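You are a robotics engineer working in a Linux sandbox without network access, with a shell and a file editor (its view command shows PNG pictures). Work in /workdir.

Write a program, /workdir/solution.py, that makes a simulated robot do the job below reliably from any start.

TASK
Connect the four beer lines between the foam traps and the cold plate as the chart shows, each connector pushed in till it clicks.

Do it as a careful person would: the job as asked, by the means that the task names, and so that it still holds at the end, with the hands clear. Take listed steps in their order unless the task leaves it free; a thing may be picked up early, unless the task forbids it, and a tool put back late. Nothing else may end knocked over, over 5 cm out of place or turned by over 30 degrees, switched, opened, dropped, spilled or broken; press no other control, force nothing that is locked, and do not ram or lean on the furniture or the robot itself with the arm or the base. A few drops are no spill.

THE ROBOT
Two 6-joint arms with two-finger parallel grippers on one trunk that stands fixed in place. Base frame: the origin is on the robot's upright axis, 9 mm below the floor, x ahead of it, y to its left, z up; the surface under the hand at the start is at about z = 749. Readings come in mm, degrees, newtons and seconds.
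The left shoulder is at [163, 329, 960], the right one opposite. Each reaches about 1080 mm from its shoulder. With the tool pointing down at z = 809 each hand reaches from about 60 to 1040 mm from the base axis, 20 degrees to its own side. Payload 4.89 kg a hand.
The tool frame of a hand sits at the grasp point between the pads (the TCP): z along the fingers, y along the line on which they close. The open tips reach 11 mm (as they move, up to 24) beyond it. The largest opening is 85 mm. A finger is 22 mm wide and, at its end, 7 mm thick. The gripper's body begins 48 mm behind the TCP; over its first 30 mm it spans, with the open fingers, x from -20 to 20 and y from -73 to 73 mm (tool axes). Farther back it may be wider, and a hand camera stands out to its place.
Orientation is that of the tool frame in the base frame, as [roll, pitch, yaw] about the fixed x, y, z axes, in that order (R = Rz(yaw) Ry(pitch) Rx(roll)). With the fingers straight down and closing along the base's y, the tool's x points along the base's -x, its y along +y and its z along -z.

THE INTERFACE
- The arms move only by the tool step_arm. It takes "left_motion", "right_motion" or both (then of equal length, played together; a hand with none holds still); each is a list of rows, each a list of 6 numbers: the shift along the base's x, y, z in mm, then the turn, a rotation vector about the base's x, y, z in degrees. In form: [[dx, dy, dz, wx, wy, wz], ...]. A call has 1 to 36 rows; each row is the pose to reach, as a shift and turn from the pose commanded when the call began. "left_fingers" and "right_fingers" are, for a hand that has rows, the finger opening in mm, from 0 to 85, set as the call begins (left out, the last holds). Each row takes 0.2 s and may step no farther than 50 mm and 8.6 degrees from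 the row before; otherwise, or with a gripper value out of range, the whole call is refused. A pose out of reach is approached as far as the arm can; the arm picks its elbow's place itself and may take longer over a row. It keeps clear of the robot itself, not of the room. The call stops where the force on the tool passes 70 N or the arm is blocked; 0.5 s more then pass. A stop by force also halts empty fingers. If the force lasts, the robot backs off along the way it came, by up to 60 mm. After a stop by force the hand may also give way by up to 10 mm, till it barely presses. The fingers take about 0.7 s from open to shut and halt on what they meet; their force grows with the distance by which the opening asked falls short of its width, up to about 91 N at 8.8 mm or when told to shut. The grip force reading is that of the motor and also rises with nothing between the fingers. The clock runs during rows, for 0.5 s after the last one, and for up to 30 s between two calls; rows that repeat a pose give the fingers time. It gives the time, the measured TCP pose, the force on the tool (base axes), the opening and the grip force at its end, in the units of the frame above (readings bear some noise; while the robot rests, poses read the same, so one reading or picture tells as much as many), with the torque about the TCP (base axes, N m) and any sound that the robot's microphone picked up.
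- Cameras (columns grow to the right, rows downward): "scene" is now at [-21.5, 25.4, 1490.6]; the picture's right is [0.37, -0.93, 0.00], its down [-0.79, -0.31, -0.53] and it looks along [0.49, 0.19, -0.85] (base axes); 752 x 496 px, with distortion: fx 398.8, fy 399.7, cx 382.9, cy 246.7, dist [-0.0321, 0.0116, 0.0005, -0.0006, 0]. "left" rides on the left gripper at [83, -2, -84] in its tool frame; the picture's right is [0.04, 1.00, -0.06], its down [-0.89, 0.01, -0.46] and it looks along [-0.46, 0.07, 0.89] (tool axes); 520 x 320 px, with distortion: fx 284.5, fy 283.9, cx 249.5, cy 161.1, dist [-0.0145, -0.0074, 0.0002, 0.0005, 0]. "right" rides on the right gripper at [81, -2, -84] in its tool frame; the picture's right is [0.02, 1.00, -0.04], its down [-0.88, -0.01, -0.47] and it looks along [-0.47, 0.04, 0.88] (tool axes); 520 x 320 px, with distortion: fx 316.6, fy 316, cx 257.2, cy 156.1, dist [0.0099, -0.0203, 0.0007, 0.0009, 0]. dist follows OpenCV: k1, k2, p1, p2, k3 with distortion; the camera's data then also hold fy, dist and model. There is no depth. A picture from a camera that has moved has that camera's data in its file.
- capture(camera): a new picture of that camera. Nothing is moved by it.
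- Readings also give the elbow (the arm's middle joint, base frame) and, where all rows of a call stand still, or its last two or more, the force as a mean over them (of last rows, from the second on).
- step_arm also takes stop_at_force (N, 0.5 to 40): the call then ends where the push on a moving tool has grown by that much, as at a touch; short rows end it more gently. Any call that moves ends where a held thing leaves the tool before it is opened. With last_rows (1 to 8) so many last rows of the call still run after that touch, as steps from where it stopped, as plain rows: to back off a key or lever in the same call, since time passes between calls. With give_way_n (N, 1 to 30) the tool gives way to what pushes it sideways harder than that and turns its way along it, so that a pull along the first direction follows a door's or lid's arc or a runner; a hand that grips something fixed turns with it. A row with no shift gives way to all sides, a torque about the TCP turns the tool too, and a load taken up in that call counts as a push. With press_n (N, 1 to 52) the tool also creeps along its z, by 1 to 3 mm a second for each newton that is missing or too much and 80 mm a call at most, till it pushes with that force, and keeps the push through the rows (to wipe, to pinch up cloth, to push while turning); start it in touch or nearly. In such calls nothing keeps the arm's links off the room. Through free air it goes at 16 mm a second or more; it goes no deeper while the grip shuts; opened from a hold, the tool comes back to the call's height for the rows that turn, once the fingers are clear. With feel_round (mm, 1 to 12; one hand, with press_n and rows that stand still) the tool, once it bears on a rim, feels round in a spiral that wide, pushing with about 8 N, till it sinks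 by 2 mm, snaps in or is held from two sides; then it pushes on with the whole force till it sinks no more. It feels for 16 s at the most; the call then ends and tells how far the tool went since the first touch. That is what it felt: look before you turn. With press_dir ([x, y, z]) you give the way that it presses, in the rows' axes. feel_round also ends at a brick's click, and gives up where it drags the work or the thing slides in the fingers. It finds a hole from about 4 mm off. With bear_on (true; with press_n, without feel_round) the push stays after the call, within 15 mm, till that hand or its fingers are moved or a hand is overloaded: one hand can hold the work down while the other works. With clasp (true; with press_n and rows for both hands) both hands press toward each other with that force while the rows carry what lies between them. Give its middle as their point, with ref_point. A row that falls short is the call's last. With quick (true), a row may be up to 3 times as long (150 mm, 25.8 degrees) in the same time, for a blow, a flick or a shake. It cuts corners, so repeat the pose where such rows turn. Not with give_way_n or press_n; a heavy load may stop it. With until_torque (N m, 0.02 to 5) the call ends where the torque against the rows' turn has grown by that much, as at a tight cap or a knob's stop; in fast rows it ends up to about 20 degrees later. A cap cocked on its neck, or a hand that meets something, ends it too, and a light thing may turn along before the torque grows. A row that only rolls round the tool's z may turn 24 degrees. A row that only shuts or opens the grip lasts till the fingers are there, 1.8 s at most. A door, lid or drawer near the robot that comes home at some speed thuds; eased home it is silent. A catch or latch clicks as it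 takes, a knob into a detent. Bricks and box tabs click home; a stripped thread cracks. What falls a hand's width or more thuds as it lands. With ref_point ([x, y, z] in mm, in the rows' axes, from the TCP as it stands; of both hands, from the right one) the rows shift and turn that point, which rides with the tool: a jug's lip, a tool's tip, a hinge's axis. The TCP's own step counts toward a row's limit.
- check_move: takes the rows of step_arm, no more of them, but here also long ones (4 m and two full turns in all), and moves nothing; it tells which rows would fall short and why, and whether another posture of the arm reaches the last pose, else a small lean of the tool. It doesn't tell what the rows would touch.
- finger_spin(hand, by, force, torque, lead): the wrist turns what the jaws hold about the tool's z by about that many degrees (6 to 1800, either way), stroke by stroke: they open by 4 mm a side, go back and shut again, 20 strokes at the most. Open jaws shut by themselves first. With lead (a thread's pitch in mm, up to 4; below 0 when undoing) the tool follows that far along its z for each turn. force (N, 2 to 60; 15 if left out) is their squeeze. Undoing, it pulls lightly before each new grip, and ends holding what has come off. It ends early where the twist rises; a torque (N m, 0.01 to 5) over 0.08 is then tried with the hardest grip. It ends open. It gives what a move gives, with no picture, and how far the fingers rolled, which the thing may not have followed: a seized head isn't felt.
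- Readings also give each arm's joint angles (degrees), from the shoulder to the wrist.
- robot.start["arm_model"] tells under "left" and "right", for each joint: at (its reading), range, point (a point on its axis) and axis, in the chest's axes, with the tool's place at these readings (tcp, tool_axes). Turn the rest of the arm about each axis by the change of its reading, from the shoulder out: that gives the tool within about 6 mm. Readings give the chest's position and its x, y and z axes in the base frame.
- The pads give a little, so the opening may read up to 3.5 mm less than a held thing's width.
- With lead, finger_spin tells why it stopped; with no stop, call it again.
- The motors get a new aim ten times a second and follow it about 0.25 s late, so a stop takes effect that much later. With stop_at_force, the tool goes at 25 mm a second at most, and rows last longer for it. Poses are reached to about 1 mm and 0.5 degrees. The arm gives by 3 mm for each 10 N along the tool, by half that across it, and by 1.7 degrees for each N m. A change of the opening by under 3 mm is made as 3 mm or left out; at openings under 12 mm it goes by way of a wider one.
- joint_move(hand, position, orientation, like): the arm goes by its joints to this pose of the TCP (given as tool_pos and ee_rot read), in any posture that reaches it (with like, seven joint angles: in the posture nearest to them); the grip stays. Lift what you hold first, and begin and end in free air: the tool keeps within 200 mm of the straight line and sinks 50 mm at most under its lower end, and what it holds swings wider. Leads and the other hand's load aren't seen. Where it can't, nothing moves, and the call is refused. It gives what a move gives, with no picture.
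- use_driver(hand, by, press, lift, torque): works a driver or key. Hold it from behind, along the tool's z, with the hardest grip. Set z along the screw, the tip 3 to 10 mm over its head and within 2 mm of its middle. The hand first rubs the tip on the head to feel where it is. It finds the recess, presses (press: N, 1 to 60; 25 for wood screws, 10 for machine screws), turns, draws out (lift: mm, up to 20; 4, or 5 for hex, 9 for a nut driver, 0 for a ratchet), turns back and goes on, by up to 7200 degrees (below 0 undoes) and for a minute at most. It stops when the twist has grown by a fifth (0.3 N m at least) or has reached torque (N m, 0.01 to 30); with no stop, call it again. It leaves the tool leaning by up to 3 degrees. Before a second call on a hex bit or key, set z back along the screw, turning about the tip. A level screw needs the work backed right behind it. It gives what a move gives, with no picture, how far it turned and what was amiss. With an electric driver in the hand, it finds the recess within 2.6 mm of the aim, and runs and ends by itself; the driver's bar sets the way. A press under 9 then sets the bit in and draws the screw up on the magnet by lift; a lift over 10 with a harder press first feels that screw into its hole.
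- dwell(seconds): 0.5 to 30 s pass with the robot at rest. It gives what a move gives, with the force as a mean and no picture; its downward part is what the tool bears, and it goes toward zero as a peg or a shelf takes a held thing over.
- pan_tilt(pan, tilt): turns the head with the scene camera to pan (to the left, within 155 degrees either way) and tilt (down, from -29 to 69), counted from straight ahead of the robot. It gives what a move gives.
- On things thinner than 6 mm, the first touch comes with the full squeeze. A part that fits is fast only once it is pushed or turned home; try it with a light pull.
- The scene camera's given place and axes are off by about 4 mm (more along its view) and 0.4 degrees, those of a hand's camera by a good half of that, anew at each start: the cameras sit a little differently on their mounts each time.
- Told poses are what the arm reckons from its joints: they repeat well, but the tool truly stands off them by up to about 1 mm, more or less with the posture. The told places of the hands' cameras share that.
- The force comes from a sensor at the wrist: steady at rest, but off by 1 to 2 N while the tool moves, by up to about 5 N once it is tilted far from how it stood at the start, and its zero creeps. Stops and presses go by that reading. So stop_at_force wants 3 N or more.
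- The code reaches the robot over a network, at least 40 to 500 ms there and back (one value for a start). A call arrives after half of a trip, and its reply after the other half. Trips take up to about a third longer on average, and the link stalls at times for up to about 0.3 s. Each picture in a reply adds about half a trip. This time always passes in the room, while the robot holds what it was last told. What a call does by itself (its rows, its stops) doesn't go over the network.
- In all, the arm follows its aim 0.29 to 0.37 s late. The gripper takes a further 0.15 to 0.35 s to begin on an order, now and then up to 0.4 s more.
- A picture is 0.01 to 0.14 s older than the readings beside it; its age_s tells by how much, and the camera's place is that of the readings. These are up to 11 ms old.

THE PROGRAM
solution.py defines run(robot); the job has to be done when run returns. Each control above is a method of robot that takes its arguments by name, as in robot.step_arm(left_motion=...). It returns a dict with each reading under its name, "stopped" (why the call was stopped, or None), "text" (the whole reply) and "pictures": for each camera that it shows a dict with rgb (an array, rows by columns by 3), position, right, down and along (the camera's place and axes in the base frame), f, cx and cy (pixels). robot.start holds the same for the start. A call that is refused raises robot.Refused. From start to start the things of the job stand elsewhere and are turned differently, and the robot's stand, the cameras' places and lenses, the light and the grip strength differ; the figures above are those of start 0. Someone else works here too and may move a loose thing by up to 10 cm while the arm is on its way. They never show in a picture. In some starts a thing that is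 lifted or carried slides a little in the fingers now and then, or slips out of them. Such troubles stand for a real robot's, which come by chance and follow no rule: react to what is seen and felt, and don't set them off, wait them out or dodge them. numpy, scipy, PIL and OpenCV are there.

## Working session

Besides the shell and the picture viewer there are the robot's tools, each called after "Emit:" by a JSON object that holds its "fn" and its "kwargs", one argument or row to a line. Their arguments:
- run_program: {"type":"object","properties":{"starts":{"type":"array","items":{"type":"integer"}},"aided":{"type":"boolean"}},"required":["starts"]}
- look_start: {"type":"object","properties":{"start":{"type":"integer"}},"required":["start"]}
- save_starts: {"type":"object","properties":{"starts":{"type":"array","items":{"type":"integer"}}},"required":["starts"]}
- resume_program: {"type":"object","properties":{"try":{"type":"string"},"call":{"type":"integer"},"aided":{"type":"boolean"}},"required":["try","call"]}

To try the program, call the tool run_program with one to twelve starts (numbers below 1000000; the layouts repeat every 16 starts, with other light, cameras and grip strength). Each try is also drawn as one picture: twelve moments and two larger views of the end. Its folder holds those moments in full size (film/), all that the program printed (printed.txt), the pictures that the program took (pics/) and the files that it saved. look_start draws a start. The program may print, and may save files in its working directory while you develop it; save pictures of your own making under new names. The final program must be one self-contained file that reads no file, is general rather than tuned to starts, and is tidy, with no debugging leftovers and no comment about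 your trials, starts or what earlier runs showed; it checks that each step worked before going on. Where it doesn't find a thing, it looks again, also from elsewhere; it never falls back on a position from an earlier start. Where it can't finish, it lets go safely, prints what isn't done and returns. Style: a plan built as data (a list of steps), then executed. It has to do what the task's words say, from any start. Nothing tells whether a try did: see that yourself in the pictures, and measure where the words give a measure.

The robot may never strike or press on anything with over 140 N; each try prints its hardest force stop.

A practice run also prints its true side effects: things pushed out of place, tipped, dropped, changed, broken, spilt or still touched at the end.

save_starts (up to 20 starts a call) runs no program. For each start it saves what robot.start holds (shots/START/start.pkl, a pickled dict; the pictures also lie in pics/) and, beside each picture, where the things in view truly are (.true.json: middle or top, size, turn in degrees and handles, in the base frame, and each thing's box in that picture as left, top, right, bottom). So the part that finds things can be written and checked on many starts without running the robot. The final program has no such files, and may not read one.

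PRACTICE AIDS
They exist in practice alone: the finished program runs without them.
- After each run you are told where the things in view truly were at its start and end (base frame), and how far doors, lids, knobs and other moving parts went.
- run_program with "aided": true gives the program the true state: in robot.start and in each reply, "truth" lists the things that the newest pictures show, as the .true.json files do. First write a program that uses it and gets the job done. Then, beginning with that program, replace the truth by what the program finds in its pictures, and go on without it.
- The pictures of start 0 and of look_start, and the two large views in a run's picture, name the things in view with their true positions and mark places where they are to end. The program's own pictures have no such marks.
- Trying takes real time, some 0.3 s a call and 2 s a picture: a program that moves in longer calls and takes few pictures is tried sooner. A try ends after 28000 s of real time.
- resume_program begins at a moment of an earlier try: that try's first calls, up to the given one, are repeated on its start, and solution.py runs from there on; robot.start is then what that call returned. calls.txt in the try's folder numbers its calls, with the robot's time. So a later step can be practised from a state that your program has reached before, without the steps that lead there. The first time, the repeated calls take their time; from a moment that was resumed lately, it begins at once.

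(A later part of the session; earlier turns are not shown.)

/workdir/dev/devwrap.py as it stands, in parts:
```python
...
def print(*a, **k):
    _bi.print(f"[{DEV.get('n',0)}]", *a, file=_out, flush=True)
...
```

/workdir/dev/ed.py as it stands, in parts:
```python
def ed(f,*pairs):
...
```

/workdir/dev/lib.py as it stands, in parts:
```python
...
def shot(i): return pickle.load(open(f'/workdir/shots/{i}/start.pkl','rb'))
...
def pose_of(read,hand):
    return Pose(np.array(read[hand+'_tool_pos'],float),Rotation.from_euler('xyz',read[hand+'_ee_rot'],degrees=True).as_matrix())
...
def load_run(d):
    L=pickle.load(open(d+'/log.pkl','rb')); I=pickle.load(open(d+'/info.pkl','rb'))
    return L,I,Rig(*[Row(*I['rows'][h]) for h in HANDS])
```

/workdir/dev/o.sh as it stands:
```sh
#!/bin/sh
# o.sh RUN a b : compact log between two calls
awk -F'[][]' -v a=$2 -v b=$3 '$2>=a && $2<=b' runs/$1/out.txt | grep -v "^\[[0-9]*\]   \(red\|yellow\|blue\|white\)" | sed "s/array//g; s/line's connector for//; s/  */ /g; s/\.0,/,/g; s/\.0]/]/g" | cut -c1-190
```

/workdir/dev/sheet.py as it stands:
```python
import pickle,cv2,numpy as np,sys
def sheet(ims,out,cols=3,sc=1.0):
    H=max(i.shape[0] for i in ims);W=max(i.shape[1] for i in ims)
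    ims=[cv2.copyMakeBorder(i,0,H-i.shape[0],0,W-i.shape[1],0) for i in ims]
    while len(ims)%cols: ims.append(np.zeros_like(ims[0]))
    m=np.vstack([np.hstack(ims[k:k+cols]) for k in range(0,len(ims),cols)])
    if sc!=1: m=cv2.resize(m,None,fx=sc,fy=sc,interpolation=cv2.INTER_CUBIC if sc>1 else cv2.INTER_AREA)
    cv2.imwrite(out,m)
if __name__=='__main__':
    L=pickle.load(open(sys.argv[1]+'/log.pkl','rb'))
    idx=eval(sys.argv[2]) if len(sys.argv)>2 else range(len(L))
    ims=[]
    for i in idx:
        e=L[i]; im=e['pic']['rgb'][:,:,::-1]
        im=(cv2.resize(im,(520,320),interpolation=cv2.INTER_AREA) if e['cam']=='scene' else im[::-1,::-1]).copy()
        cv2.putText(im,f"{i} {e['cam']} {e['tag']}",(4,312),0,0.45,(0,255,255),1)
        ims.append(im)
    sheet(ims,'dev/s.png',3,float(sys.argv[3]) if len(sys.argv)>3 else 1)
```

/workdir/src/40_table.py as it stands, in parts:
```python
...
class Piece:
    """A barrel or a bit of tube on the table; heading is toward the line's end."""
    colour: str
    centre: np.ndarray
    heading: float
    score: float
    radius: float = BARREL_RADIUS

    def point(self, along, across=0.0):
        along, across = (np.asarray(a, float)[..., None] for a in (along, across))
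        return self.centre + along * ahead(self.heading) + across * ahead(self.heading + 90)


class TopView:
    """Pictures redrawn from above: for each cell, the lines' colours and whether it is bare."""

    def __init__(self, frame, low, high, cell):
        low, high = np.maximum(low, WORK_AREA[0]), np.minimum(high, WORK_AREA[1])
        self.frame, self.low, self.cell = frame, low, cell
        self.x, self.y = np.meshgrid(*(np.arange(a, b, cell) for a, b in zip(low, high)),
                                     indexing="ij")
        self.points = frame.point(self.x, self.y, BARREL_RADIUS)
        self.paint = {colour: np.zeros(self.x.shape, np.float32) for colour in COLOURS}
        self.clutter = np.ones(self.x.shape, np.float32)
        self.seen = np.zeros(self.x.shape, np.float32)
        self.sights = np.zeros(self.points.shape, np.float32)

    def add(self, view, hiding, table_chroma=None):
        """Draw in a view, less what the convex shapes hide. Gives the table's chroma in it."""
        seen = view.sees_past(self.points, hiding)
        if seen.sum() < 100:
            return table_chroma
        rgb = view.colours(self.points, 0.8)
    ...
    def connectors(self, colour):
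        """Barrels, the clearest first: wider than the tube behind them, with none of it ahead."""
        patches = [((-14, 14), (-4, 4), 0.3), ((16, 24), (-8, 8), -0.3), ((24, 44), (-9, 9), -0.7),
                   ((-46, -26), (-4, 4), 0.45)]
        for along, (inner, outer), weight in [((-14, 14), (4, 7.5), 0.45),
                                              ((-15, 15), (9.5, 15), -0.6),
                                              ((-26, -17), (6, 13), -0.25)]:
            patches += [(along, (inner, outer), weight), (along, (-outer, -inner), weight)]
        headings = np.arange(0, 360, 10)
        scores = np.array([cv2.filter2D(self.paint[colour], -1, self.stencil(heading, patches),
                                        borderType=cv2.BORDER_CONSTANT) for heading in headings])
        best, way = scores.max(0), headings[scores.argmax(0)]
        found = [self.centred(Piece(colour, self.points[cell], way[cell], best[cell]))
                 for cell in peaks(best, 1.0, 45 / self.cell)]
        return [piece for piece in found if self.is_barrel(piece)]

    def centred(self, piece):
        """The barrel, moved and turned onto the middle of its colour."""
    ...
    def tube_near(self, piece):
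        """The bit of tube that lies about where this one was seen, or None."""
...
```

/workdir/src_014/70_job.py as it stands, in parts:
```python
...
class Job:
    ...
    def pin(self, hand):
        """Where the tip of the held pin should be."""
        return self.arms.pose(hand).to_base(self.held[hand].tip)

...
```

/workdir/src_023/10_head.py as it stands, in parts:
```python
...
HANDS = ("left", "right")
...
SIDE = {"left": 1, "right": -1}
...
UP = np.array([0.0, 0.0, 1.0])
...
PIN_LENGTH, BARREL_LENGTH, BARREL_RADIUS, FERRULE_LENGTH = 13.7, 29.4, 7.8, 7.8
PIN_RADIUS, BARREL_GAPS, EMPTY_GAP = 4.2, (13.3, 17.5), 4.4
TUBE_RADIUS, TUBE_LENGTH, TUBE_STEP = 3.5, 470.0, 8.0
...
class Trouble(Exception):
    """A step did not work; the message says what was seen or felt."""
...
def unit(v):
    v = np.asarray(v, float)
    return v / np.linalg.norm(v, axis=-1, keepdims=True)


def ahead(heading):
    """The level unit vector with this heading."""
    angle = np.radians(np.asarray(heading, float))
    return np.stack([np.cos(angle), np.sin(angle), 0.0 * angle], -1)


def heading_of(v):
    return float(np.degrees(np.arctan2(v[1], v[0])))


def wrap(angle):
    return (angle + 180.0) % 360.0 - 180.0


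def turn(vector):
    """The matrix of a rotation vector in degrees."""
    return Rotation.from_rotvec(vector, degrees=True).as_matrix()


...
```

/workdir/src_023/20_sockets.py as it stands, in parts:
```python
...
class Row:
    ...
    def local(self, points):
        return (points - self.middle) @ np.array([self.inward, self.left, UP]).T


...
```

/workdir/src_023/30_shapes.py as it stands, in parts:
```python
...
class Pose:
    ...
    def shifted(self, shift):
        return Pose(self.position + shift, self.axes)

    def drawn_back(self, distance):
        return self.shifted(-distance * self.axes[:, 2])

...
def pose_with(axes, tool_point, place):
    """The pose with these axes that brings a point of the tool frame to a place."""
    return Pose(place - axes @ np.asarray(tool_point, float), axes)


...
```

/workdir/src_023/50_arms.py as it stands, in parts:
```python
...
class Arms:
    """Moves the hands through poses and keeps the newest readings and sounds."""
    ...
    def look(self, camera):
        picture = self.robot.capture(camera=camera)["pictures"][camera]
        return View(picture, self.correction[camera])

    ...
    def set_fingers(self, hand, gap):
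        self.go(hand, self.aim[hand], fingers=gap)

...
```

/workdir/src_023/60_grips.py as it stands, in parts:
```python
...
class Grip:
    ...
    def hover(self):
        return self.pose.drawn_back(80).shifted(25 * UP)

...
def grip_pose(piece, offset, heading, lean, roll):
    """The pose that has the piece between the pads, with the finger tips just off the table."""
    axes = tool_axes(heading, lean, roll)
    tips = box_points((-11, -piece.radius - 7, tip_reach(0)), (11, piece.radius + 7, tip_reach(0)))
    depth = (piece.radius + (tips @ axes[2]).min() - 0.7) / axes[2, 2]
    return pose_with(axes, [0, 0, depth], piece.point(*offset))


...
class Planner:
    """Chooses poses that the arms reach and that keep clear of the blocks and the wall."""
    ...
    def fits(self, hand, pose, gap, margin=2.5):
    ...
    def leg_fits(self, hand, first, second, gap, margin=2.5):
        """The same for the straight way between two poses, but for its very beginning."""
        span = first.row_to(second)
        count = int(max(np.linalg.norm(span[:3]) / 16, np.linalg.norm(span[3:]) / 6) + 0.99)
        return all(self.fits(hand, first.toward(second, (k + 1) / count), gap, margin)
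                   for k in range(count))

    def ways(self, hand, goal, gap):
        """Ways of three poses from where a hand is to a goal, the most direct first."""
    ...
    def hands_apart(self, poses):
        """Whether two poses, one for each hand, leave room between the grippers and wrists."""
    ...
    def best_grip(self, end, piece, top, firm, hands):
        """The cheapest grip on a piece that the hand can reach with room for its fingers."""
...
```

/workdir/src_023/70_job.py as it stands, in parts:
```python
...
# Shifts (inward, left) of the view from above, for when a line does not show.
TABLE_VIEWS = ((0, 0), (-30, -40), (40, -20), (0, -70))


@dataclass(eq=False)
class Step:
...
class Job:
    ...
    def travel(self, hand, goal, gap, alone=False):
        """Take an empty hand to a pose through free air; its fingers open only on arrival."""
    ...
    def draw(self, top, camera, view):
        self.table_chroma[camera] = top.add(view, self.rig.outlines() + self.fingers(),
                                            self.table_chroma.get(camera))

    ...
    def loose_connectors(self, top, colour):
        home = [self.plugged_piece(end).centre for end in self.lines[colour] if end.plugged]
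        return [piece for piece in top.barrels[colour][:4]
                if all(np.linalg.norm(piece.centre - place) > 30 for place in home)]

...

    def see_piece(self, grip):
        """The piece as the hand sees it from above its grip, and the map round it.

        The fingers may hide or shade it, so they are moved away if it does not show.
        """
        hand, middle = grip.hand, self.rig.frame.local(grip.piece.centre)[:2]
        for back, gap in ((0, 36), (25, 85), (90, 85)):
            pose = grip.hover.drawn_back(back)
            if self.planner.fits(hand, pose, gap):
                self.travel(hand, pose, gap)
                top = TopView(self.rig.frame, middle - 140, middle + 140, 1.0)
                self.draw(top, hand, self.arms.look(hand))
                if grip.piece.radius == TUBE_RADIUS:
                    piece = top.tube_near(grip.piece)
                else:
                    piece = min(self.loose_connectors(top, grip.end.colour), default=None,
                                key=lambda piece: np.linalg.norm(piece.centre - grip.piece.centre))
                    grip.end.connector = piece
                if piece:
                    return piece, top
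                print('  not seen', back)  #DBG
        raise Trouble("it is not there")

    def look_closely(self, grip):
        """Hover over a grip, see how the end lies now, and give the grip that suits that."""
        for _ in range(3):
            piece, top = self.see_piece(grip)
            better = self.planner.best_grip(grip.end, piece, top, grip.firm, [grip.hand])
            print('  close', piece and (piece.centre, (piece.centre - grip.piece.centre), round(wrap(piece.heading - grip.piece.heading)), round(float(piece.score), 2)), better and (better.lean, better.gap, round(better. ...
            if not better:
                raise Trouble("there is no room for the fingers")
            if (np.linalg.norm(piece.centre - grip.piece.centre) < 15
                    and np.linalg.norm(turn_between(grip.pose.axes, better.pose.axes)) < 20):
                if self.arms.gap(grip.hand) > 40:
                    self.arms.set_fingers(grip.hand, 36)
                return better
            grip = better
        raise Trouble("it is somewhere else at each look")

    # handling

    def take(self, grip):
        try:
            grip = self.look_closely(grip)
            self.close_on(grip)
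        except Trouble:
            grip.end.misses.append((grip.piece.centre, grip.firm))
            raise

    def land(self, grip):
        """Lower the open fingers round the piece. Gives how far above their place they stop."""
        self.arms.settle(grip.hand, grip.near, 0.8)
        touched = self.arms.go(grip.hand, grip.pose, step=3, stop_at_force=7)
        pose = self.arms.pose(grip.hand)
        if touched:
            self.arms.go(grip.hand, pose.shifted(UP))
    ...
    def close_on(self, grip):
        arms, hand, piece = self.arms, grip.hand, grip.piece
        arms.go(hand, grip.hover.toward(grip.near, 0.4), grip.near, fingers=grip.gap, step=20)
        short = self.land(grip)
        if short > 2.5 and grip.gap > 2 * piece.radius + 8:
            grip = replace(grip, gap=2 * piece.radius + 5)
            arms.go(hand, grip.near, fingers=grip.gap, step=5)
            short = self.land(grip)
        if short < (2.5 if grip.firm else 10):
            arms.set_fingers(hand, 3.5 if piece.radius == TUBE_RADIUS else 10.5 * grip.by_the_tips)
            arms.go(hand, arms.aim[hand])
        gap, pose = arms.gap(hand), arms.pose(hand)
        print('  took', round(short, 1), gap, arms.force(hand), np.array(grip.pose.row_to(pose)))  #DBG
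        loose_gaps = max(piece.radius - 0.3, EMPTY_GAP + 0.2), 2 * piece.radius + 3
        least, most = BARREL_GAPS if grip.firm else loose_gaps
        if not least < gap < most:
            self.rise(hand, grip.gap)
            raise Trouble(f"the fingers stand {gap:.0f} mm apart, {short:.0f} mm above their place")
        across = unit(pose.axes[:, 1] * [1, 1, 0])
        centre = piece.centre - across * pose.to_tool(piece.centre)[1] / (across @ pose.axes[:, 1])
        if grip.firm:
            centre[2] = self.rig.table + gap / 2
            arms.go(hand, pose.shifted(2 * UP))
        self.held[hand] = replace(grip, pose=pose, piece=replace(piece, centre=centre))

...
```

```bash
cd /workdir && cp src_023/65_insertion.py src/65_insertion.py && PYTHONPATH=dev:$PYTHONPATH python3 - <<'E'
from ed import ed
ed('src/40_table.py',
('''    """A barrel or a bit of tube on the table; heading is toward the line's end."""
''','''    """A barrel or a bit of tube. It heads, and dips, toward the line's end."""
'''),
('''    radius: float = BARREL_RADIUS

    def point(self, along, across=0.0):
        along, across = (np.asarray(a, float)[..., None] for a in (along, across))
        return self.centre + along * ahead(self.heading) + across * ahead(self.heading + 90)
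''','''    radius: float = BARREL_RADIUS
    dip: float = 0.0
    to_camera: np.ndarray = None

    def point(self, along, across=0.0):
        along, across = (np.asarray(a, float)[..., None] for a in (along, across))
        forward, down, _ = ahead(self.dip)
        return (self.centre + along * (forward * ahead(self.heading) - down * UP)
                + across * ahead(self.heading + 90))


def propped_up(first, second):
    """A barrel as two sightings show it to stand off the table, or None if it lies flat."""
    planes = [unit(np.cross(piece.to_camera, ahead(piece.heading))) for piece in (first, second)]
    axis = unit(np.cross(*planes))
    axis *= np.sign(axis @ ahead(first.heading))
    nearer = (second.centre - first.centre) @ planes[1] / (first.to_camera @ planes[1])
    rise = nearer * first.to_camera[2]
    print('  side', round(rise, 1), round(np.degrees(np.arcsin(-axis[2]))), round(wrap(heading_of(axis) - first.heading)))  #DBG
    if not 4.5 < rise < 35:
        return None
    on_its_pin = (rise + BARREL_RADIUS - PIN_RADIUS) / (BARREL_LENGTH / 2 + PIN_LENGTH)
    dip = np.degrees(np.arcsin(np.clip(-axis[2], -0.3, min(on_its_pin, 0.7))))
    return replace(first, centre=first.centre + nearer * first.to_camera,
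                   heading=heading_of(axis), dip=dip)
'''),
('''        found = [self.centred(Piece(colour, self.points[cell], way[cell], best[cell]))
''','''        found = [self.centred(Piece(colour, self.points[cell], way[cell], best[cell],
                                    to_camera=self.sights[cell]))
'''))
ed('src/60_grips.py',
('''    return pose_with(axes, [0, 0, depth], piece.point(*offset))
''','''    return pose_with(turn(piece.dip * ahead(piece.heading + 90)) @ axes,
                     [0, 0, depth - abs(piece.dip) / 10], piece.point(*offset))
'''))
ed('src/70_job.py',
('''    def see_piece(self, grip):''','''    def look_closely(self, grip):''','''    def glimpse(self, grip):
        """The piece of a grip as its hand sees it now, or None, and the map round it."""
        middle = self.rig.frame.local(grip.piece.centre)[:2]
        top = TopView(self.rig.frame, middle - 140, middle + 140, 1.0)
        self.draw(top, grip.hand, self.arms.look(grip.hand))
        if grip.piece.radius == TUBE_RADIUS:
            return top.tube_near(grip.piece), top
        return min(self.loose_connectors(top, grip.end.colour), default=None,
                   key=lambda piece: np.linalg.norm(piece.centre - grip.piece.centre)), top

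    def see_piece(self, grip):
        """Look from above a grip. The fingers may hide or shade the piece; then they move away."""
        for back, gap in ((0, 36), (25, 85), (90, 85)):
            pose = grip.hover.drawn_back(back)
            if self.planner.fits(grip.hand, pose, gap):
                self.travel(grip.hand, pose, gap)
                piece, top = self.glimpse(grip)
                if grip.piece.radius > TUBE_RADIUS:
                    grip.end.connector = piece
                if piece:
                    return piece, top
                print('  not seen', back)  #DBG
        raise Trouble("it is not there")

'''),
('''                if self.arms.gap(grip.hand) > 40:
                    self.arms.set_fingers(grip.hand, 36)
                return better
            grip = better
        raise Trouble("it is somewhere else at each look")
''','''                if self.arms.gap(grip.hand) > 40:
                    self.arms.set_fingers(grip.hand, 36)
                return self.look_from_aside(better, top) if grip.firm else better
            grip = better
        raise Trouble("it is somewhere else at each look")

    def look_from_aside(self, grip, top):
        """A bent tube can stand a barrel on its pin; a second view shows it, and the grip adapts."""
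        hand, above = grip.hand, self.arms.aim[grip.hand]
        for shift in SIDE[hand] * np.array([90, -90, 65, -65]):
            pose = above.shifted(shift * ahead(grip.piece.heading + 90))
            if (self.planner.leg_fits(hand, above, pose, 36, 10.0)
                    and self.planner.hands_apart({**self.arms.aim, hand: pose})):
                self.travel(hand, pose, 36)
                second, _ = self.glimpse(grip)
                print('  aside', shift, bool(second))  #DBG
                piece = second and propped_up(grip.piece, second)
                grip = piece and self.planner.best_grip(grip.end, piece, top, True, [hand]) or grip
                self.travel(hand, grip.hover, 36)
                break
        return grip
'''))
E
sed -n '/def glimpse/,/# handling/p' src/70_job.py | head -50; cat dev/ed.py; python3 dev/mkresume.py runs/023_start104 104 runs/021_start72 blue,yellow
```

```text
    def glimpse(self, grip):
        """The piece of a grip as its hand sees it now, or None, and the map round it."""
        middle = self.rig.frame.local(grip.piece.centre)[:2]
        top = TopView(self.rig.frame, middle - 140, middle + 140, 1.0)
        self.draw(top, grip.hand, self.arms.look(grip.hand))
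        if grip.piece.radius == TUBE_RADIUS:
            return top.tube_near(grip.piece), top
        return min(self.loose_connectors(top, grip.end.colour), default=None,
                   key=lambda piece: np.linalg.norm(piece.centre - grip.piece.centre)), top

    def see_piece(self, grip):
        """Look from above a grip. The fingers may hide or shade the piece; then they move away."""
        for back, gap in ((0, 36), (25, 85), (90, 85)):
            pose = grip.hover.drawn_back(back)
            if self.planner.fits(grip.hand, pose, gap):
                self.travel(grip.hand, pose, gap)
                piece, top = self.glimpse(grip)
                if grip.piece.radius > TUBE_RADIUS:
                    grip.end.connector = piece
                if piece:
                    return piece, top
                print('  not seen', back)  #DBG
        raise Trouble("it is not there")

    def look_closely(self, grip):
        """Hover over a grip, see how the end lies now, and give the grip that suits that."""
        for _ in range(3):
            piece, top = self.see_piece(grip)
            better = self.planner.best_grip(grip.end, piece, top, grip.firm, [grip.hand])
            print('  close', piece and (piece.centre, (piece.centre - grip.piece.centre), round(wrap(piece.heading - grip.piece.heading)), round(float(piece.score), 2)), better and (better.lean, better.gap, round(better.cost, 1)), TRUTH(grip.end.colour))  #DBG
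            if not better:
                raise Trouble("there is no room for the fingers")
            if (np.linalg.norm(piece.centre - grip.piece.centre) < 15
                    and np.linalg.norm(turn_between(grip.pose.axes, better.pose.axes)) < 20):
                if self.arms.gap(grip.hand) > 40:
                    self.arms.set_fingers(grip.hand, 36)
                return self.look_from_aside(better, top) if grip.firm else better
            grip = better
        raise Trouble("it is somewhere else at each look")

    def look_from_aside(self, grip, top):
        """A bent tube can stand a barrel on its pin; a second view shows it, and the grip adapts."""
        hand, above = grip.hand, self.arms.aim[grip.hand]
        for shift in SIDE[hand] * np.array([90, -90, 65, -65]):
            pose = above.shifted(shift * ahead(grip.piece.heading + 90))
            if (self.planner.leg_fits(hand, above, pose, 36, 10.0)
                    and self.planner.hands_apart({**self.arms.aim, hand: pose})):
                self.travel(hand, pose, 36)
                second, _ = self.glimpse(grip)
                print('  aside', shift, bool(second))  #DBG
def ed(f,*pairs):
    f='/workdir/'+f; s=open(f).read()
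    for p in pairs:
        if len(p)==2:
            assert s.count(p[0])==1,(f,s.count(p[0]),p[0]); s=s.replace(*p)
        else:
            a=s.index(p[0]); b=s.index(p[1],a+1) if p[1] else len(s); s=s[:a]+p[2]+s[b:]
    open(f,'w').write(s)
1978 solution.py
```

```bash
cd /workdir && PYTHONPATH=dev:$PYTHONPATH python3 - <<'E'
from ed import ed
ed('src/70_job.py',
('''        if grip.firm:
            centre[2] = self.rig.table + gap / 2
''','''        if grip.firm and not piece.dip:
            centre[2] = self.rig.table + gap / 2
'''),
('''                piece = second and propped_up(grip.piece, second)
                grip = piece and self.planner.best_grip(grip.end, piece, top, True, [hand]) or grip
''','''                raised = second and propped_up(grip.piece, second)
                if raised:
                    grip = self.planner.best_grip(grip.end, raised, top, True, [hand]) or grip
                    print('  raised', raised.centre, round(raised.dip), grip.piece is raised, grip.lean)  #DBG
'''),
('''        """A bent tube can stand a barrel on its pin; a second view shows it, and the grip adapts."""''',
'''        """A bent tube can stand a barrel on its pin. A second view shows it; the grip adapts."""'''))
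E
python3 dev/mkresume.py runs/023_start104 104 runs/021_start72 blue,yellow
```

```text
1980 solution.py
```

Emit:
{"fn": "resume_program", "kwargs": {
  "try": "023_start104",
  "call": 470,
  "aided": true
}}

```text
start 104: the program ran to its end; ended at 1426 s after 422 calls; force stops 0; side effects: none; picture: runs/030_start104/film.png
truly, at the start (base frame, mm): red beer line middle [424.0, 174.0, 736.0]; red connector middle [413.0, 419.0, 739.0], turned 0.0 degrees; red connector middle [422.0, -51.0, 742.0], turned 9.0 degrees; yellow beer line middle [321.0, 258.0, 735.0]; yellow connector middle [317.0, 499.0, 739.0], turned 166.0 degrees; yellow connector middle [395.0, 28.0, 739.0], turned 17.0 degrees; blue beer line middle [368.0, 180.0, 737.0]; blue connector middle [345.0, 416.0, 739.0], turned 18.0 degrees; blue connector middle [303.0, -53.0, 739.0], turned 150.0 degrees; white beer line middle [249.0, 174.0, 735.0]; white connector middle [255.0, 419.0, 739.0], turned -178.0 degrees; white connector middle [236.0, -71.0, 739.0], turned -7.0 degrees; line chart middle [686.0, 169.0, 873.0], turned -90.0 degrees; tweed purse middle [588.0, -217.0, 743.0]; whisky box middle [399.0, -200.0, 749.0], turned -90.0 degrees; shortbread box middle [479.0, -250.0, 750.0], turned -91.0 degrees
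truly, at the end (base frame, mm): red beer line middle [336.0, 227.0, 765.0]; red connector middle [430.0, 389.0, 770.0], turned 92.0 degrees; red connector middle [436.0, 80.0, 770.0], turned -92.0 degrees; yellow beer line middle [313.0, 221.0, 751.0]; yellow connector middle [431.0, 340.0, 770.0], turned 106.0 degrees; yellow connector middle [435.0, 129.0, 771.0], turned -91.0 degrees; blue beer line middle [332.0, 128.0, 749.0]; blue connector middle [432.0, 291.0, 770.0], turned -96.0 degrees; blue connector middle [438.0, -18.0, 770.0], turned -84.0 degrees; white beer line middle [313.0, 125.0, 755.0]; white connector middle [432.0, 242.0, 770.0], turned 100.0 degrees; white connector middle [437.0, 31.0, 770.0], turned 45.0 degrees; whisky box middle [329.0, -201.0, 749.0], turned -87.0 degrees; whisky box middle [399.0, -200.0, 749.0], turned -90.0 degrees; whisky box middle [259.0, -203.0, 749.0], turned -89.0 degrees; shortbread box middle [479.0, -250.0, 750.0], turned -91.0 degrees
```

```bash
cd /workdir && grep -E "STEP (take|lay|push home)|Trying|steer|side|raised|close|took|push [-0-9]" runs/030_start104/out.txt | sed 's/array//g' | cut -c1-210 | head -70
```

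```text
[2] STEP take the red line's connector for ALE
[5]   close (([371.5, 377.1, 738.8]), ([-0.3,  4.9,  0. ]), -4, 1.45) (16, 29.6, 2.3) [([370.0, 375.0, 747.0], 60), ([307.0, -46.0, 740.0], 85)]
[9]   took -0.1 15.5 [ 1.2 -0.1 -0.3] [ 0.2 -0.3 -0.1  0.  -0.1 -0.2]
[10] STEP take the red line's connector for socket 2
[13]   close (([306.7, -46.3, 738.8]), ([-1.3, -2.7,  0. ]), 0, 1.53) (11.0, 29.6, 0.2) [([369.0, 374.0, 748.0], 60), ([307.0, -46.0, 740.0], 85)]
[16]   aside -90 True
[16]   side 1.6 1 0
[22]   took -0.4 15.5 [0.9 0.1 0.5] [-0.5 -0.4 -0.4 -0.1 -0.2 -0.1]
[27] STEP push home the red line's connector for ALE
[34]   push 0 -8 9.0
[38]   push 0 0 0.5
[45]   push -2 0 0.2
[49]   push 2 0 2.8
[53]   steer 6 3.8 [-3.1 -2.2  3.9]
[57]   steer -6 2.7 [ -5.7   4.7 -10.4]
[61] Trying again: could not push home the red line's connector for ALE: could not ease the pin in: the pin sticks 3 mm deep
[83] STEP take the red line's connector for ALE
[93] Trying again: could not take the red line's connector for ALE: it is not there
[97] STEP take the red line's connector for ALE
[100]   close (([287.1, 231.4, 734.5]), ([0., 0., 0.]), -4, 0.92) (11.0, 21.0, 0.3) [([385.0, 345.0, 742.0], 73), ([341.0, -67.0, 741.0], 77)]
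[104]   took 0.2 5.7 [ 0.9  0.  -0.2] [-0.3  0.   0.1  0.   0.1 -0.3]
[104] STEP lay the red line's connector for ALE in the clear
[117] STEP take the red line's connector for ALE
[120]   close (([286.7, 362.3, 738.8]), ([0.7, 0.7, 0. ]), -1, 1.55) (-11, 29.6, 3.9) [([284.0, 363.0, 739.0], 90), ([266.0, 33.0, 741.0], 98)]
[124]   took 0.2 15.5 [0.4 2.  1.6] [ 0.3 -0.   0.2 -0.2  0.1 -0.2]
[124] STEP lay the red line's connector for ALE in the clear
[136] STEP take the red line's connector for ALE
[139]   close (([319.7, 396.4, 738.8]), ([0.9, 0.6, 0. ]), -2, 1.57) (-11, 29.6, 3.1) [([317.0, 398.0, 739.0], 88), ([259.0, 27.0, 742.0], 99)]
[143]   took 0.0 15.5 [0.9 0.9 0.9] [ 0.4 -0.2  0.   0.1 -0.2  0. ]
[143] STEP lay the red line's connector for ALE in the clear
[155] STEP take the red line's connector for ALE
[158]   close (([318.6, 431.3, 738.8]), ([-0.4,  1.3,  0. ]), 1, 1.41) (11.0, 29.6, 0.2) [([317.0, 433.0, 739.0], 91), ([262.0, 28.0, 742.0], 99)]
[161]   aside 90 True
[161]   side 0.5 -12 0
[167]   took 0.6 15.1 [0.8 1.3 0.7] [ 0.   0.   0.   0.1 -0.2 -0.1]
[168] STEP take the red line's connector for socket 2
[171]   close (([261.1,  26.8, 738.8]), ([-1.3, -4.4,  0. ]), 0, 1.45) (11.0, 29.6, 0.2) [([317.0, 432.0, 741.0], 91), ([262.0, 28.0, 742.0], 99)]
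[174]   aside -90 True
[174]   side 3.8 -11 0
[182]   took 0.1 15.5 [1.1 0.  0.7] [ 0.2 -0.1  0.2  0.2  0.5  0.2]
[187] STEP push home the red line's connector for ALE
[194]   push 0 -8 1.9
[201]   push 0 0 4.1
[221] STEP push home the red line's connector for socket 2
[228]   push 0 -8 4.1
[235]   push 0 0 0.2
[239]   push -2 0 0.5
[246]   push 2 0 0.1
[253]   push -4 0 0.8
[257]   push 4 0 -0.1
[261]   push -6 0 4.7
[265]   steer -6 5.4 [-2.3  0.9 -1.7]
[300] STEP take the white line's connector for CIDER
[303]   close (([255. , 421. , 738.8]), ([1. , 2.9, 0. ]), 0, 1.43) (11.0, 29.6, 3.1) [([255.0, 422.0, 739.0], 90), ([236.0, -69.0, 739.0], 90)]
[308]   took 0.5 15.1 [1.3 1.4 2.4] [-0.2 -0.1  0.   0.2  0.5 -0.1]
[308] STEP lay the white line's connector for CIDER in the clear
[320] STEP take the white line's connector for CIDER
[323]   close (([334.2, 436.6, 738.8]), ([0.8, 0.9, 0. ]), 2, 1.37) (11.0, 29.6, 1.0) [([334.0, 438.0, 739.0], 90), ([229.0, -35.0, 739.0], 90)]
[327]   took 0.1 15.5 [0.7 1.5 0.5] [-0.1 -0.8  0.2  0.1 -0.1  0.2]
[328] STEP take the white line's connector for socket 3
[331]   close (([229.1, -36.2, 738.8]), ([ 0.3, -3.7,  0. ]), 0, 1.37) (11.0, 29.6, 0.2) [([334.0, 438.0, 741.0], 90), ([229.0, -35.0, 739.0], 90)]
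[334]   aside -90 True
[334]   side 2.5 -1 0
[340]   took 0.0 15.5 [0.9 0.3 0.4] [ 0.1  0.8  0.   0.3 -0.1  0. ]
[345] STEP push home the white line's connector for CIDER
[352]   push 0 -8 0.9
[359]   push 0 0 0.6
[364]   push -2 0 4.7
[386] STEP push home the white line's connector for socket 3
[393]   push 0 -8 4.0
```

```bash
cd /workdir && cat > dev/t_aside.py <<'E'
from lib import *
import collections
class R: pass
cnt=collections.Counter()
OPT=eval(sys.argv[1])
for d in sys.argv[2:]:
    try: L,I,rig=load_run(d)
    except Exception: continue
    r=R(); r.start=shot(0); arms=Arms(r); P=Planner(arms,rig)
    for e in L:
        if 'see_piece' not in e['stack']: continue
        h=e['cam']; arms.aim={k:pose_of(e['read'],k) for k in HANDS}; above=arms.aim[h]
        nxt=[c['stack'] for c in I['calls'] if c['n']>e['n'] and 'take' not in c['stack']][:1]
        if not nxt or 'carry' not in nxt[0]: continue
        across=unit(above.axes[:,1]*[1,1,0]); got=None
        for (out,up),side in itertools.product(OPT,(1,-1)):
            pose=above.shifted(SIDE[h]*side*out*across).drawn_back(up)
            if P.fits(h,pose,36,10.) and P.hands_apart({**arms.aim,h:pose}) and next(P.ways(h,pose,36),None): got=(out,up); break
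        cnt[got]+=1
        if not got: print(d,e['n'],h)
print(cnt)
E
PYTHONPATH=dev:$PYTHONPATH python3 dev/t_aside.py "((90,0),(115,60),(65,0),(85,60),(130,110))" runs/018* runs/019* runs/021* runs/027* runs/028* runs/029* runs/030*
```

```text
runs/021_start75 329 left
Counter({(90, 0): 254, (115, 60): 33, (85, 60): 1, None: 1, (65, 0): 1})
```

```bash
cd /workdir && PYTHONPATH=dev:$PYTHONPATH python3 - <<'E'
from ed import ed
ed('src/70_job.py',
('''        for shift in SIDE[hand] * np.array([90, -90, 65, -65]):
            pose = above.shifted(shift * ahead(grip.piece.heading + 90))
            if (self.planner.leg_fits(hand, above, pose, 36, 10.0)
''','''        for out, back in SIDE_VIEWS:
            pose = above.shifted(SIDE[hand] * out * ahead(grip.piece.heading + 90)).drawn_back(back)
            if (self.planner.fits(hand, pose, 36, 10.0)
'''),
("print('  aside', shift, bool(second))","print('  aside', out, bool(second))"),
('''TABLE_VIEWS = ((0, 0), (-30, -40), (40, -20), (0, -70))
''','''TABLE_VIEWS = ((0, 0), (-30, -40), (40, -20), (0, -70))
# Shifts (sideways, back) for the second view of a barrel.
SIDE_VIEWS = ((-90, 0), (90, 0), (-115, 60), (115, 60), (-85, 60), (85, 60))
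'''))
E
python3 dev/mkresume.py runs/023_start104 104 runs/021_start72 blue,yellow
```

```text
1982 solution.py
```

Emit:
{"fn": "resume_program", "kwargs": {
  "try": "023_start104",
  "call": 470,
  "aided": true
}}

```text
start 104: the program ran to its end; ended at 1886 s after 719 calls; force stops 2, the hardest at 89 N; side effects: none; picture: runs/031_start104/film.png
truly, at the start (base frame, mm): red beer line middle [424.0, 174.0, 736.0]; red connector middle [413.0, 419.0, 739.0], turned 0.0 degrees; red connector middle [422.0, -51.0, 742.0], turned 9.0 degrees; yellow beer line middle [321.0, 258.0, 735.0]; yellow connector middle [317.0, 499.0, 739.0], turned 166.0 degrees; yellow connector middle [395.0, 28.0, 739.0], turned 17.0 degrees; blue beer line middle [368.0, 180.0, 737.0]; blue connector middle [345.0, 416.0, 739.0], turned 18.0 degrees; blue connector middle [303.0, -53.0, 739.0], turned 150.0 degrees; white beer line middle [249.0, 174.0, 735.0]; white connector middle [255.0, 419.0, 739.0], turned -178.0 degrees; white connector middle [236.0, -71.0, 739.0], turned -7.0 degrees; line chart middle [686.0, 169.0, 873.0], turned -90.0 degrees; tweed purse middle [588.0, -217.0, 743.0]; whisky box middle [399.0, -200.0, 749.0], turned -90.0 degrees; shortbread box middle [479.0, -250.0, 750.0], turned -91.0 degrees
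truly, at the end (base frame, mm): red beer line middle [336.0, 228.0, 750.0]; red connector middle [427.0, 389.0, 770.0], turned -88.0 degrees; red connector middle [436.0, 80.0, 770.0], turned 90.0 degrees; yellow beer line middle [337.0, 265.0, 754.0]; yellow connector middle [430.0, 341.0, 770.0], turned 92.0 degrees; yellow connector middle [435.0, 130.0, 770.0], turned -90.0 degrees; blue beer line middle [332.0, 128.0, 751.0]; blue connector middle [432.0, 291.0, 770.0], turned -96.0 degrees; blue connector middle [438.0, -18.0, 770.0], turned -84.0 degrees; white beer line middle [322.0, 165.0, 755.0]; white connector middle [433.0, 243.0, 770.0], turned 95.0 degrees; white connector middle [437.0, 31.0, 770.0], turned 79.0 degrees; whisky box middle [329.0, -201.0, 749.0], turned -87.0 degrees; whisky box middle [399.0, -200.0, 749.0], turned -90.0 degrees; whisky box middle [259.0, -203.0, 749.0], turned -89.0 degrees; shortbread box middle [479.0, -250.0, 750.0], turned -91.0 degrees
```

```bash
cd /workdir && grep -E "STEP (take|lay|push home)|Trying|steer|side|raised|close|took|push [-0-9]" runs/031_start104/out.txt | sed 's/array//g' | cut -c1-180 | head -36
```

```text
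[2] STEP take the red line's connector for ALE
[5]   close (([371.5, 377.2, 738.8]), ([-0.3,  5. ,  0. ]), -4, 1.45) (16, 29.6, 2.2) [([370.0, 375.0, 747.0], 60), ([307.0, -46.0, 740.0], 85)]
[8]   aside -115 True
[8]   side 7.9 28 -4
[8]   raised [370.6 371.7 746.7] 24 True 21
[14]   took -0.1 15.5 [-0.3  0.2  1.2] [ 0.4 -0.2 -0.1  0.1  0.1  0.3]
[14] STEP take the red line's connector for socket 2
[17]   close (([306.7, -46.1, 738.8]), ([-1.3, -2.4,  0. ]), 0, 1.54) (11.0, 29.6, 0.2) [([370.0, 374.0, 747.0], 60), ([307.0, -46.0, 740.0], 85)]
[20]   aside -90 True
[20]   side 1.0 -1 0
[26]   took -0.7 15.5 [ 1.5 -0.1  0.4] [-0.1 -0.5 -0.7 -0.1  0.1 -0.1]
[31] STEP push home the red line's connector for ALE
[38]   push 0 -8 1.3
[45]   push 0 0 2.3
[51]   steer -6 5.2 [-4.4 -0.5 -6.5]
[55]   steer -12 4.2 [-7.4 -6.7  4.9]
[61] Trying again: could not push home the red line's connector for ALE: could not ease the pin in: the barrel slides back between the pads
[83] STEP take the red line's connector for ALE
[86]   close (([372.6, 346. , 738.8]), ([1.2, 1.5, 0. ]), 0, 1.12) (0, 29.6, 4.8) [([370.0, 343.0, 741.0], 77), ([343.0, -67.0, 740.0], 85)]
[92]   took 0.1 15.5 [ 3.9 -2.1  1.5] [ 1.8 -0.6  0.5 -0.1 -0.4 -0.1]
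[92] STEP lay the red line's connector for ALE in the clear
[106] STEP take the red line's connector for ALE
[109]   close (([352.8, 349.7, 738.8]), ([1.1, 3.3, 0. ]), 1, 1.34) (0, 29.6, 5.7) [([353.0, 351.0, 742.0], 75), ([340.0, -68.0, 740.0], 85)]
[114]   took 0.6 15.1 [-2.9  1.9  1.2] [-1.1 -0.3 -0.6  0.3 -0.3 -0.3]
[114] STEP lay the red line's connector for ALE in the clear
[117] Trying again: could not lay the red line's connector for ALE in the clear: the line does not come along
[131] STEP take the red line's connector for ALE
[134]   close (([356.4, 351.1, 738.8]), ([0.9, 1.5, 0. ]), -3, 1.42) (11.0, 21.6, 3.5) [([357.0, 352.0, 742.0], 74), ([335.0, -68.0, 741.0], 83)]
[142]   took 2.0 15.5 [-1.   0.3 -0.1] [ 1.3 -0.6  3.  -0.1  0.1 -0.9]
[142] STEP lay the red line's connector for ALE in the clear
[154] STEP take the red line's connector for ALE
[157]   close (([331.5, 383.1, 738.8]), ([2.7, 7. , 0. ]), 0, 1.33) (11.0, 21.6, 2.7) [([329.0, 379.0, 752.0], 99), ([312.0, -79.0, 741.0], 82)]
[162]   took -0.1 15.1 [ 1.1  0.  -0.5] [-0.3 -0.2 -0.1  0.1  0.1  0.2]
[162] STEP lay the red line's connector for ALE in the clear
[174] STEP take the red line's connector for ALE
[177]   close (([335.3, 386.5, 738.8]), ([2.2, 3.3, 0. ]), 2, 1.43) (11.0, 21.6, 3.1) [([333.0, 385.0, 755.0], 99), ([300.0, -70.0, 741.0], 80)]
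```

```bash
cd /workdir && dev/o.sh 031_start104 31 62 | cut -c1-150; grep -E "Trying" runs/031_start104/out.txt | cut -c1-170; PYTHONPATH=dev:$PYTHONPATH python3 - <<'E'
from lib import *
L,I,rig=load_run('runs/031_start104')
for c in I['calls']:
    s=c['read'].get('stopped')
    if s and 'stop_at_force' not in c['kw']: print(c['n'],c['stack'][:3],s[:150],c['read']['left_ft_force'],c['read']['right_ft_force'])
for c in I['calls']:
    if 28<=c['n']<=61:
        r=c['read']; print(c['n'],c['stack'][0][:6],rig.frame.local(r['left_tool_pos']),np.array(r['left_ee_rot']),np.array(r['left_ft_force']),r['left_wrist_torque'],r['left_finger_gap'])
E
```

```text
[31] STEP push home the red ALE
[32] STEP feel for the socket
[38] push+ 12 1.3 [-10.9 -3.1 2.5] []
[38] push 0 -8 1.3
[45] push+ 12 2.3 [-7.2 -1.9 2.2] []
[45] push 0 0 2.3
[46] push+ 12 2.4 [-11. -0.8 3. ] []
[47] push+ 12 4.7 [-5. -0.9 0.1] []
[47] STEP ease the pin in
[48] push+ 16 4.7 [-13.8 -1.6 0.3] []
[49] push+ 16 5.1 [-13.1 -1. 0.1] []
[50] push+ 20 5.1 [-18. -3. 2.8] []
[51] steer -6 5.2 [-4.4 -0.5 -6.5]
[52] push+ 16 5.1 [-16.9 -2.2 2. ] []
[53] push+ 16 5.2 [-11.5 -7.1 0.6] []
[54] push+ 20 5.2 [-20. -3.3 2. ] []
[55] steer -12 4.2 [-7.4 -6.7 4.9]
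[56] push+ 16 5.6 [ -5.1 4.4 -13.4] []
[57] push+ 16 8.5 [-14.2 -8.6 12.9] []
[58] push+ 0 2.6 [ 2.8 -0.9 -1.7] []
[59] caught -0.1
[61] Trying again: could not push home the red ALE: could not ease the pin in: the barrel slides back between the pads
[61] Trying again: could not push home the red line's connector for ALE: could not ease the pin in: the barrel slides back between the pads
[117] Trying again: could not lay the red line's connector for ALE in the clear: the line does not come along
[208] Trying again: could not take the red line's connector for ALE: the fingers stand 0 mm apart, 0 mm above their place
[228] Trying again: could not take the red line's connector for ALE: the fingers stand 0 mm apart, 0 mm above their place
[244] Trying again: could not take the white line's connector for CIDER: the fingers stand 0 mm apart, 1 mm above their place
[263] Trying again: could not take the red line's connector for ALE: the fingers stand 23 mm apart, 5 mm above their place
[460] Trying again: could not take the red line's connector for ALE: the fingers stand 0 mm apart, 1 mm above their place
[480] Trying again: could not take the red line's connector for ALE: the fingers stand 0 mm apart, 1 mm above their place
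[515] Trying again: could not take the red line's connector for ALE: the fingers stand 7 mm apart, 0 mm above their place
[599] Trying again: could not push home the red line's connector for ALE: could not ease the pin in: the barrel slides back between the pads
57 ['shift', 'press', 'press_to'] stopped in row 2 (left hand): the force on the tool passed its limit at 89 N (the readings are from after the stop); the commanded pose is now the mea [-14.2, -8.6, 12.9] [0.8, 0.9, -0.4]
240 ['set_fingers', 'close_on', 'take'] stopped in row 1 (left hand): the held thing left the tool; the commanded pose is now the measured one [2.4, 1.8, 2.9] [0.2, 0.4, -0.1]
595 ['shift', 'press', 'press_to'] stopped in row 2 (left hand): the held thing left the tool; the commanded pose is now the measured one [-0.6, 1.4, 4.9] [0.4, 1.8, -0.3]
645 ['shift', 'press', 'pull'] stopped in row 3 (left hand): the force on the tool passed its limit at 70 N (the readings are from after the stop); the commanded pose is now the mea [1.0, -2.3, 0.3] [0.6, 1.4, -0.4]
28 haul [-72.9 171.2 110.3] [179.9  -2.6 -93.1] [-0.8  0.2 -0.6] [-0.01, -0.09, -0.01] 15.5
31 haul [-60.5 194.8  99.5] [148.2  18.3 170.3] [ 2.4 -2.4 -1.7] [0.3, 0.17, 0.32] 15.5
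32 haul [-47.7 195.1  54. ] [148.2  18.3 170.3] [ 1.4 -1.4 -0.6] [0.1, 0.15, 0.21] 15.5
33 touch [-47.1 188.3  50.8] [148.2  18.3 170.3] [ 2.1 -1.1 -1.5] [0.13, 0.17, 0.24] 15.5
34 settle [-48.1 188.   49.7] [148.2  18.3 170.3] [ 2.3 -0.9 -1.2] [0.1, 0.21, 0.24] 15.5
35 settle [-47.2 188.3  50.8] [148.5  17.9 170.5] [ 1.8 -0.9 -0.8] [0.07, 0.17, 0.2] 15.5
36 settle [-47.5 188.3  50.6] [148.3  18.3 170. ] [ 2.1 -1.2 -1.6] [0.16, 0.15, 0.24] 15.5
37 shift [-37.3 187.4  50.2] [148.3  18.3 170. ] [ 1.1 -1.7 -1.5] [0.21, 0.11, 0.23] 15.5
38 shift [-37.2 187.5  50.2] [148.3  18.  170.1] [-10.9  -3.1   2.5] [0.14, 0.17, 0.25] 15.5
39 withdr [-40.4 187.4  50. ] [148.3  18.  170.1] [ 1.7 -1.4 -1.1] [0.16, 0.15, 0.22] 15.5
40 touch [-40.7 194.8  54.1] [148.3  18.  170.1] [ 1.4 -1.6 -1.6] [0.21, 0.08, 0.2] 15.5
41 settle [-40.6 194.8  54. ] [148.3  18.  170.1] [ 1.4 -1.9 -1.6] [0.23, 0.07, 0.21] 15.5
42 settle [-39.7 194.9  54. ] [148.3  18.  170.7] [ 1.2 -1.3 -1.6] [0.16, 0.05, 0.17] 15.5
43 settle [-40.6 194.3  54.3] [148.4  18.  170.3] [ 1.7 -1.4 -2.7] [0.27, 0.05, 0.21] 15.5
44 shift [-35.9 195.1  55.1] [148.4  18.  170.3] [ 2.1 -2.  -1.7] [0.24, 0.16, 0.27] 15.5
45 shift [-34.8 194.2  55.4] [148.3  17.8 170.5] [-7.2 -1.9  2.2] [0.27, 0.16, 0.32] 15.5
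46 shift [-34.7 194.1  55.5] [148.2  17.7 170.6] [-11.   -0.8   3. ] [0.27, 0.23, 0.4] 15.5
47 shift [-32.4 194.2  55.6] [148.3  17.8 170.5] [-5.  -0.9  0.1] [0.22, 0.22, 0.33] 15.5
48 shift [-32.3 194.1  55.8] [148.4  17.5 170.6] [-13.8  -1.6   0.3] [0.19, 0.35, 0.38] 15.5
49 shift [-32.  194.1  55.8] [148.3  17.6 170.5] [-13.1  -1.    0.1] [0.2, 0.29, 0.34] 15.5
50 shift [-32.  194.2  55.8] [148.3  17.6 170.5] [-18.   -3.    2.8] [0.27, 0.28, 0.37] 15.5
51 pitch [-29.9 193.6  57.2] [149.   12.8 173.3] [-4.4 -0.5 -6.5] [0.13, 0.19, 0.09] 15.5
52 shift [-29.8 193.5  57.2] [148.9  12.5 173.4] [-16.9  -2.2   2. ] [0.13, 0.25, 0.18] 15.5
53 shift [-29.8 193.6  57.2] [149.1  12.6 173.4] [-11.5  -7.1   0.6] [0.15, 0.3, 0.2] 15.5
54 shift [-29.7 193.6  57.2] [149.   12.4 173.5] [-20.   -3.3   2. ] [0.11, 0.3, 0.21] 15.5
55 pitch [-28.8 190.9  61.8] [149.6   8.5 175.7] [-7.4 -6.7  4.9] [0.1, 0.17, 0.16] 15.1
56 shift [-27.4 190.7  62.3] [149.6   8.8 175.8] [ -5.1   4.4 -13.4] [0.24, 0.62, 0.46] 15.1
57 shift [-25.1 191.   61.9] [149.8   9.9 175.3] [-14.2  -8.6  12.9] [0.0, -1.31, -0.6] 15.1
58 shift [-30.8 192.5  59.6] [149.6   9.4 175.4] [ 2.8 -0.9 -1.7] [0.11, 0.3, 0.29] 15.1
59 shift [-30.5 194.6  60.7] [149.7   9.4 175.4] [ 2.8 -0.7 -1.8] [0.11, 0.28, 0.28] 15.1
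60 shift [-30.8 192.8  59.9] [149.6   9.4 175.4] [ 3.  -0.8 -0.9] [0.06, 0.36, 0.29] 15.1
61 withdr [-41.9 192.5  59.9] [149.5   8.7 175.5] [ 2.6 -1.  -1.4] [0.13, 0.28, 0.25] 15.1
```

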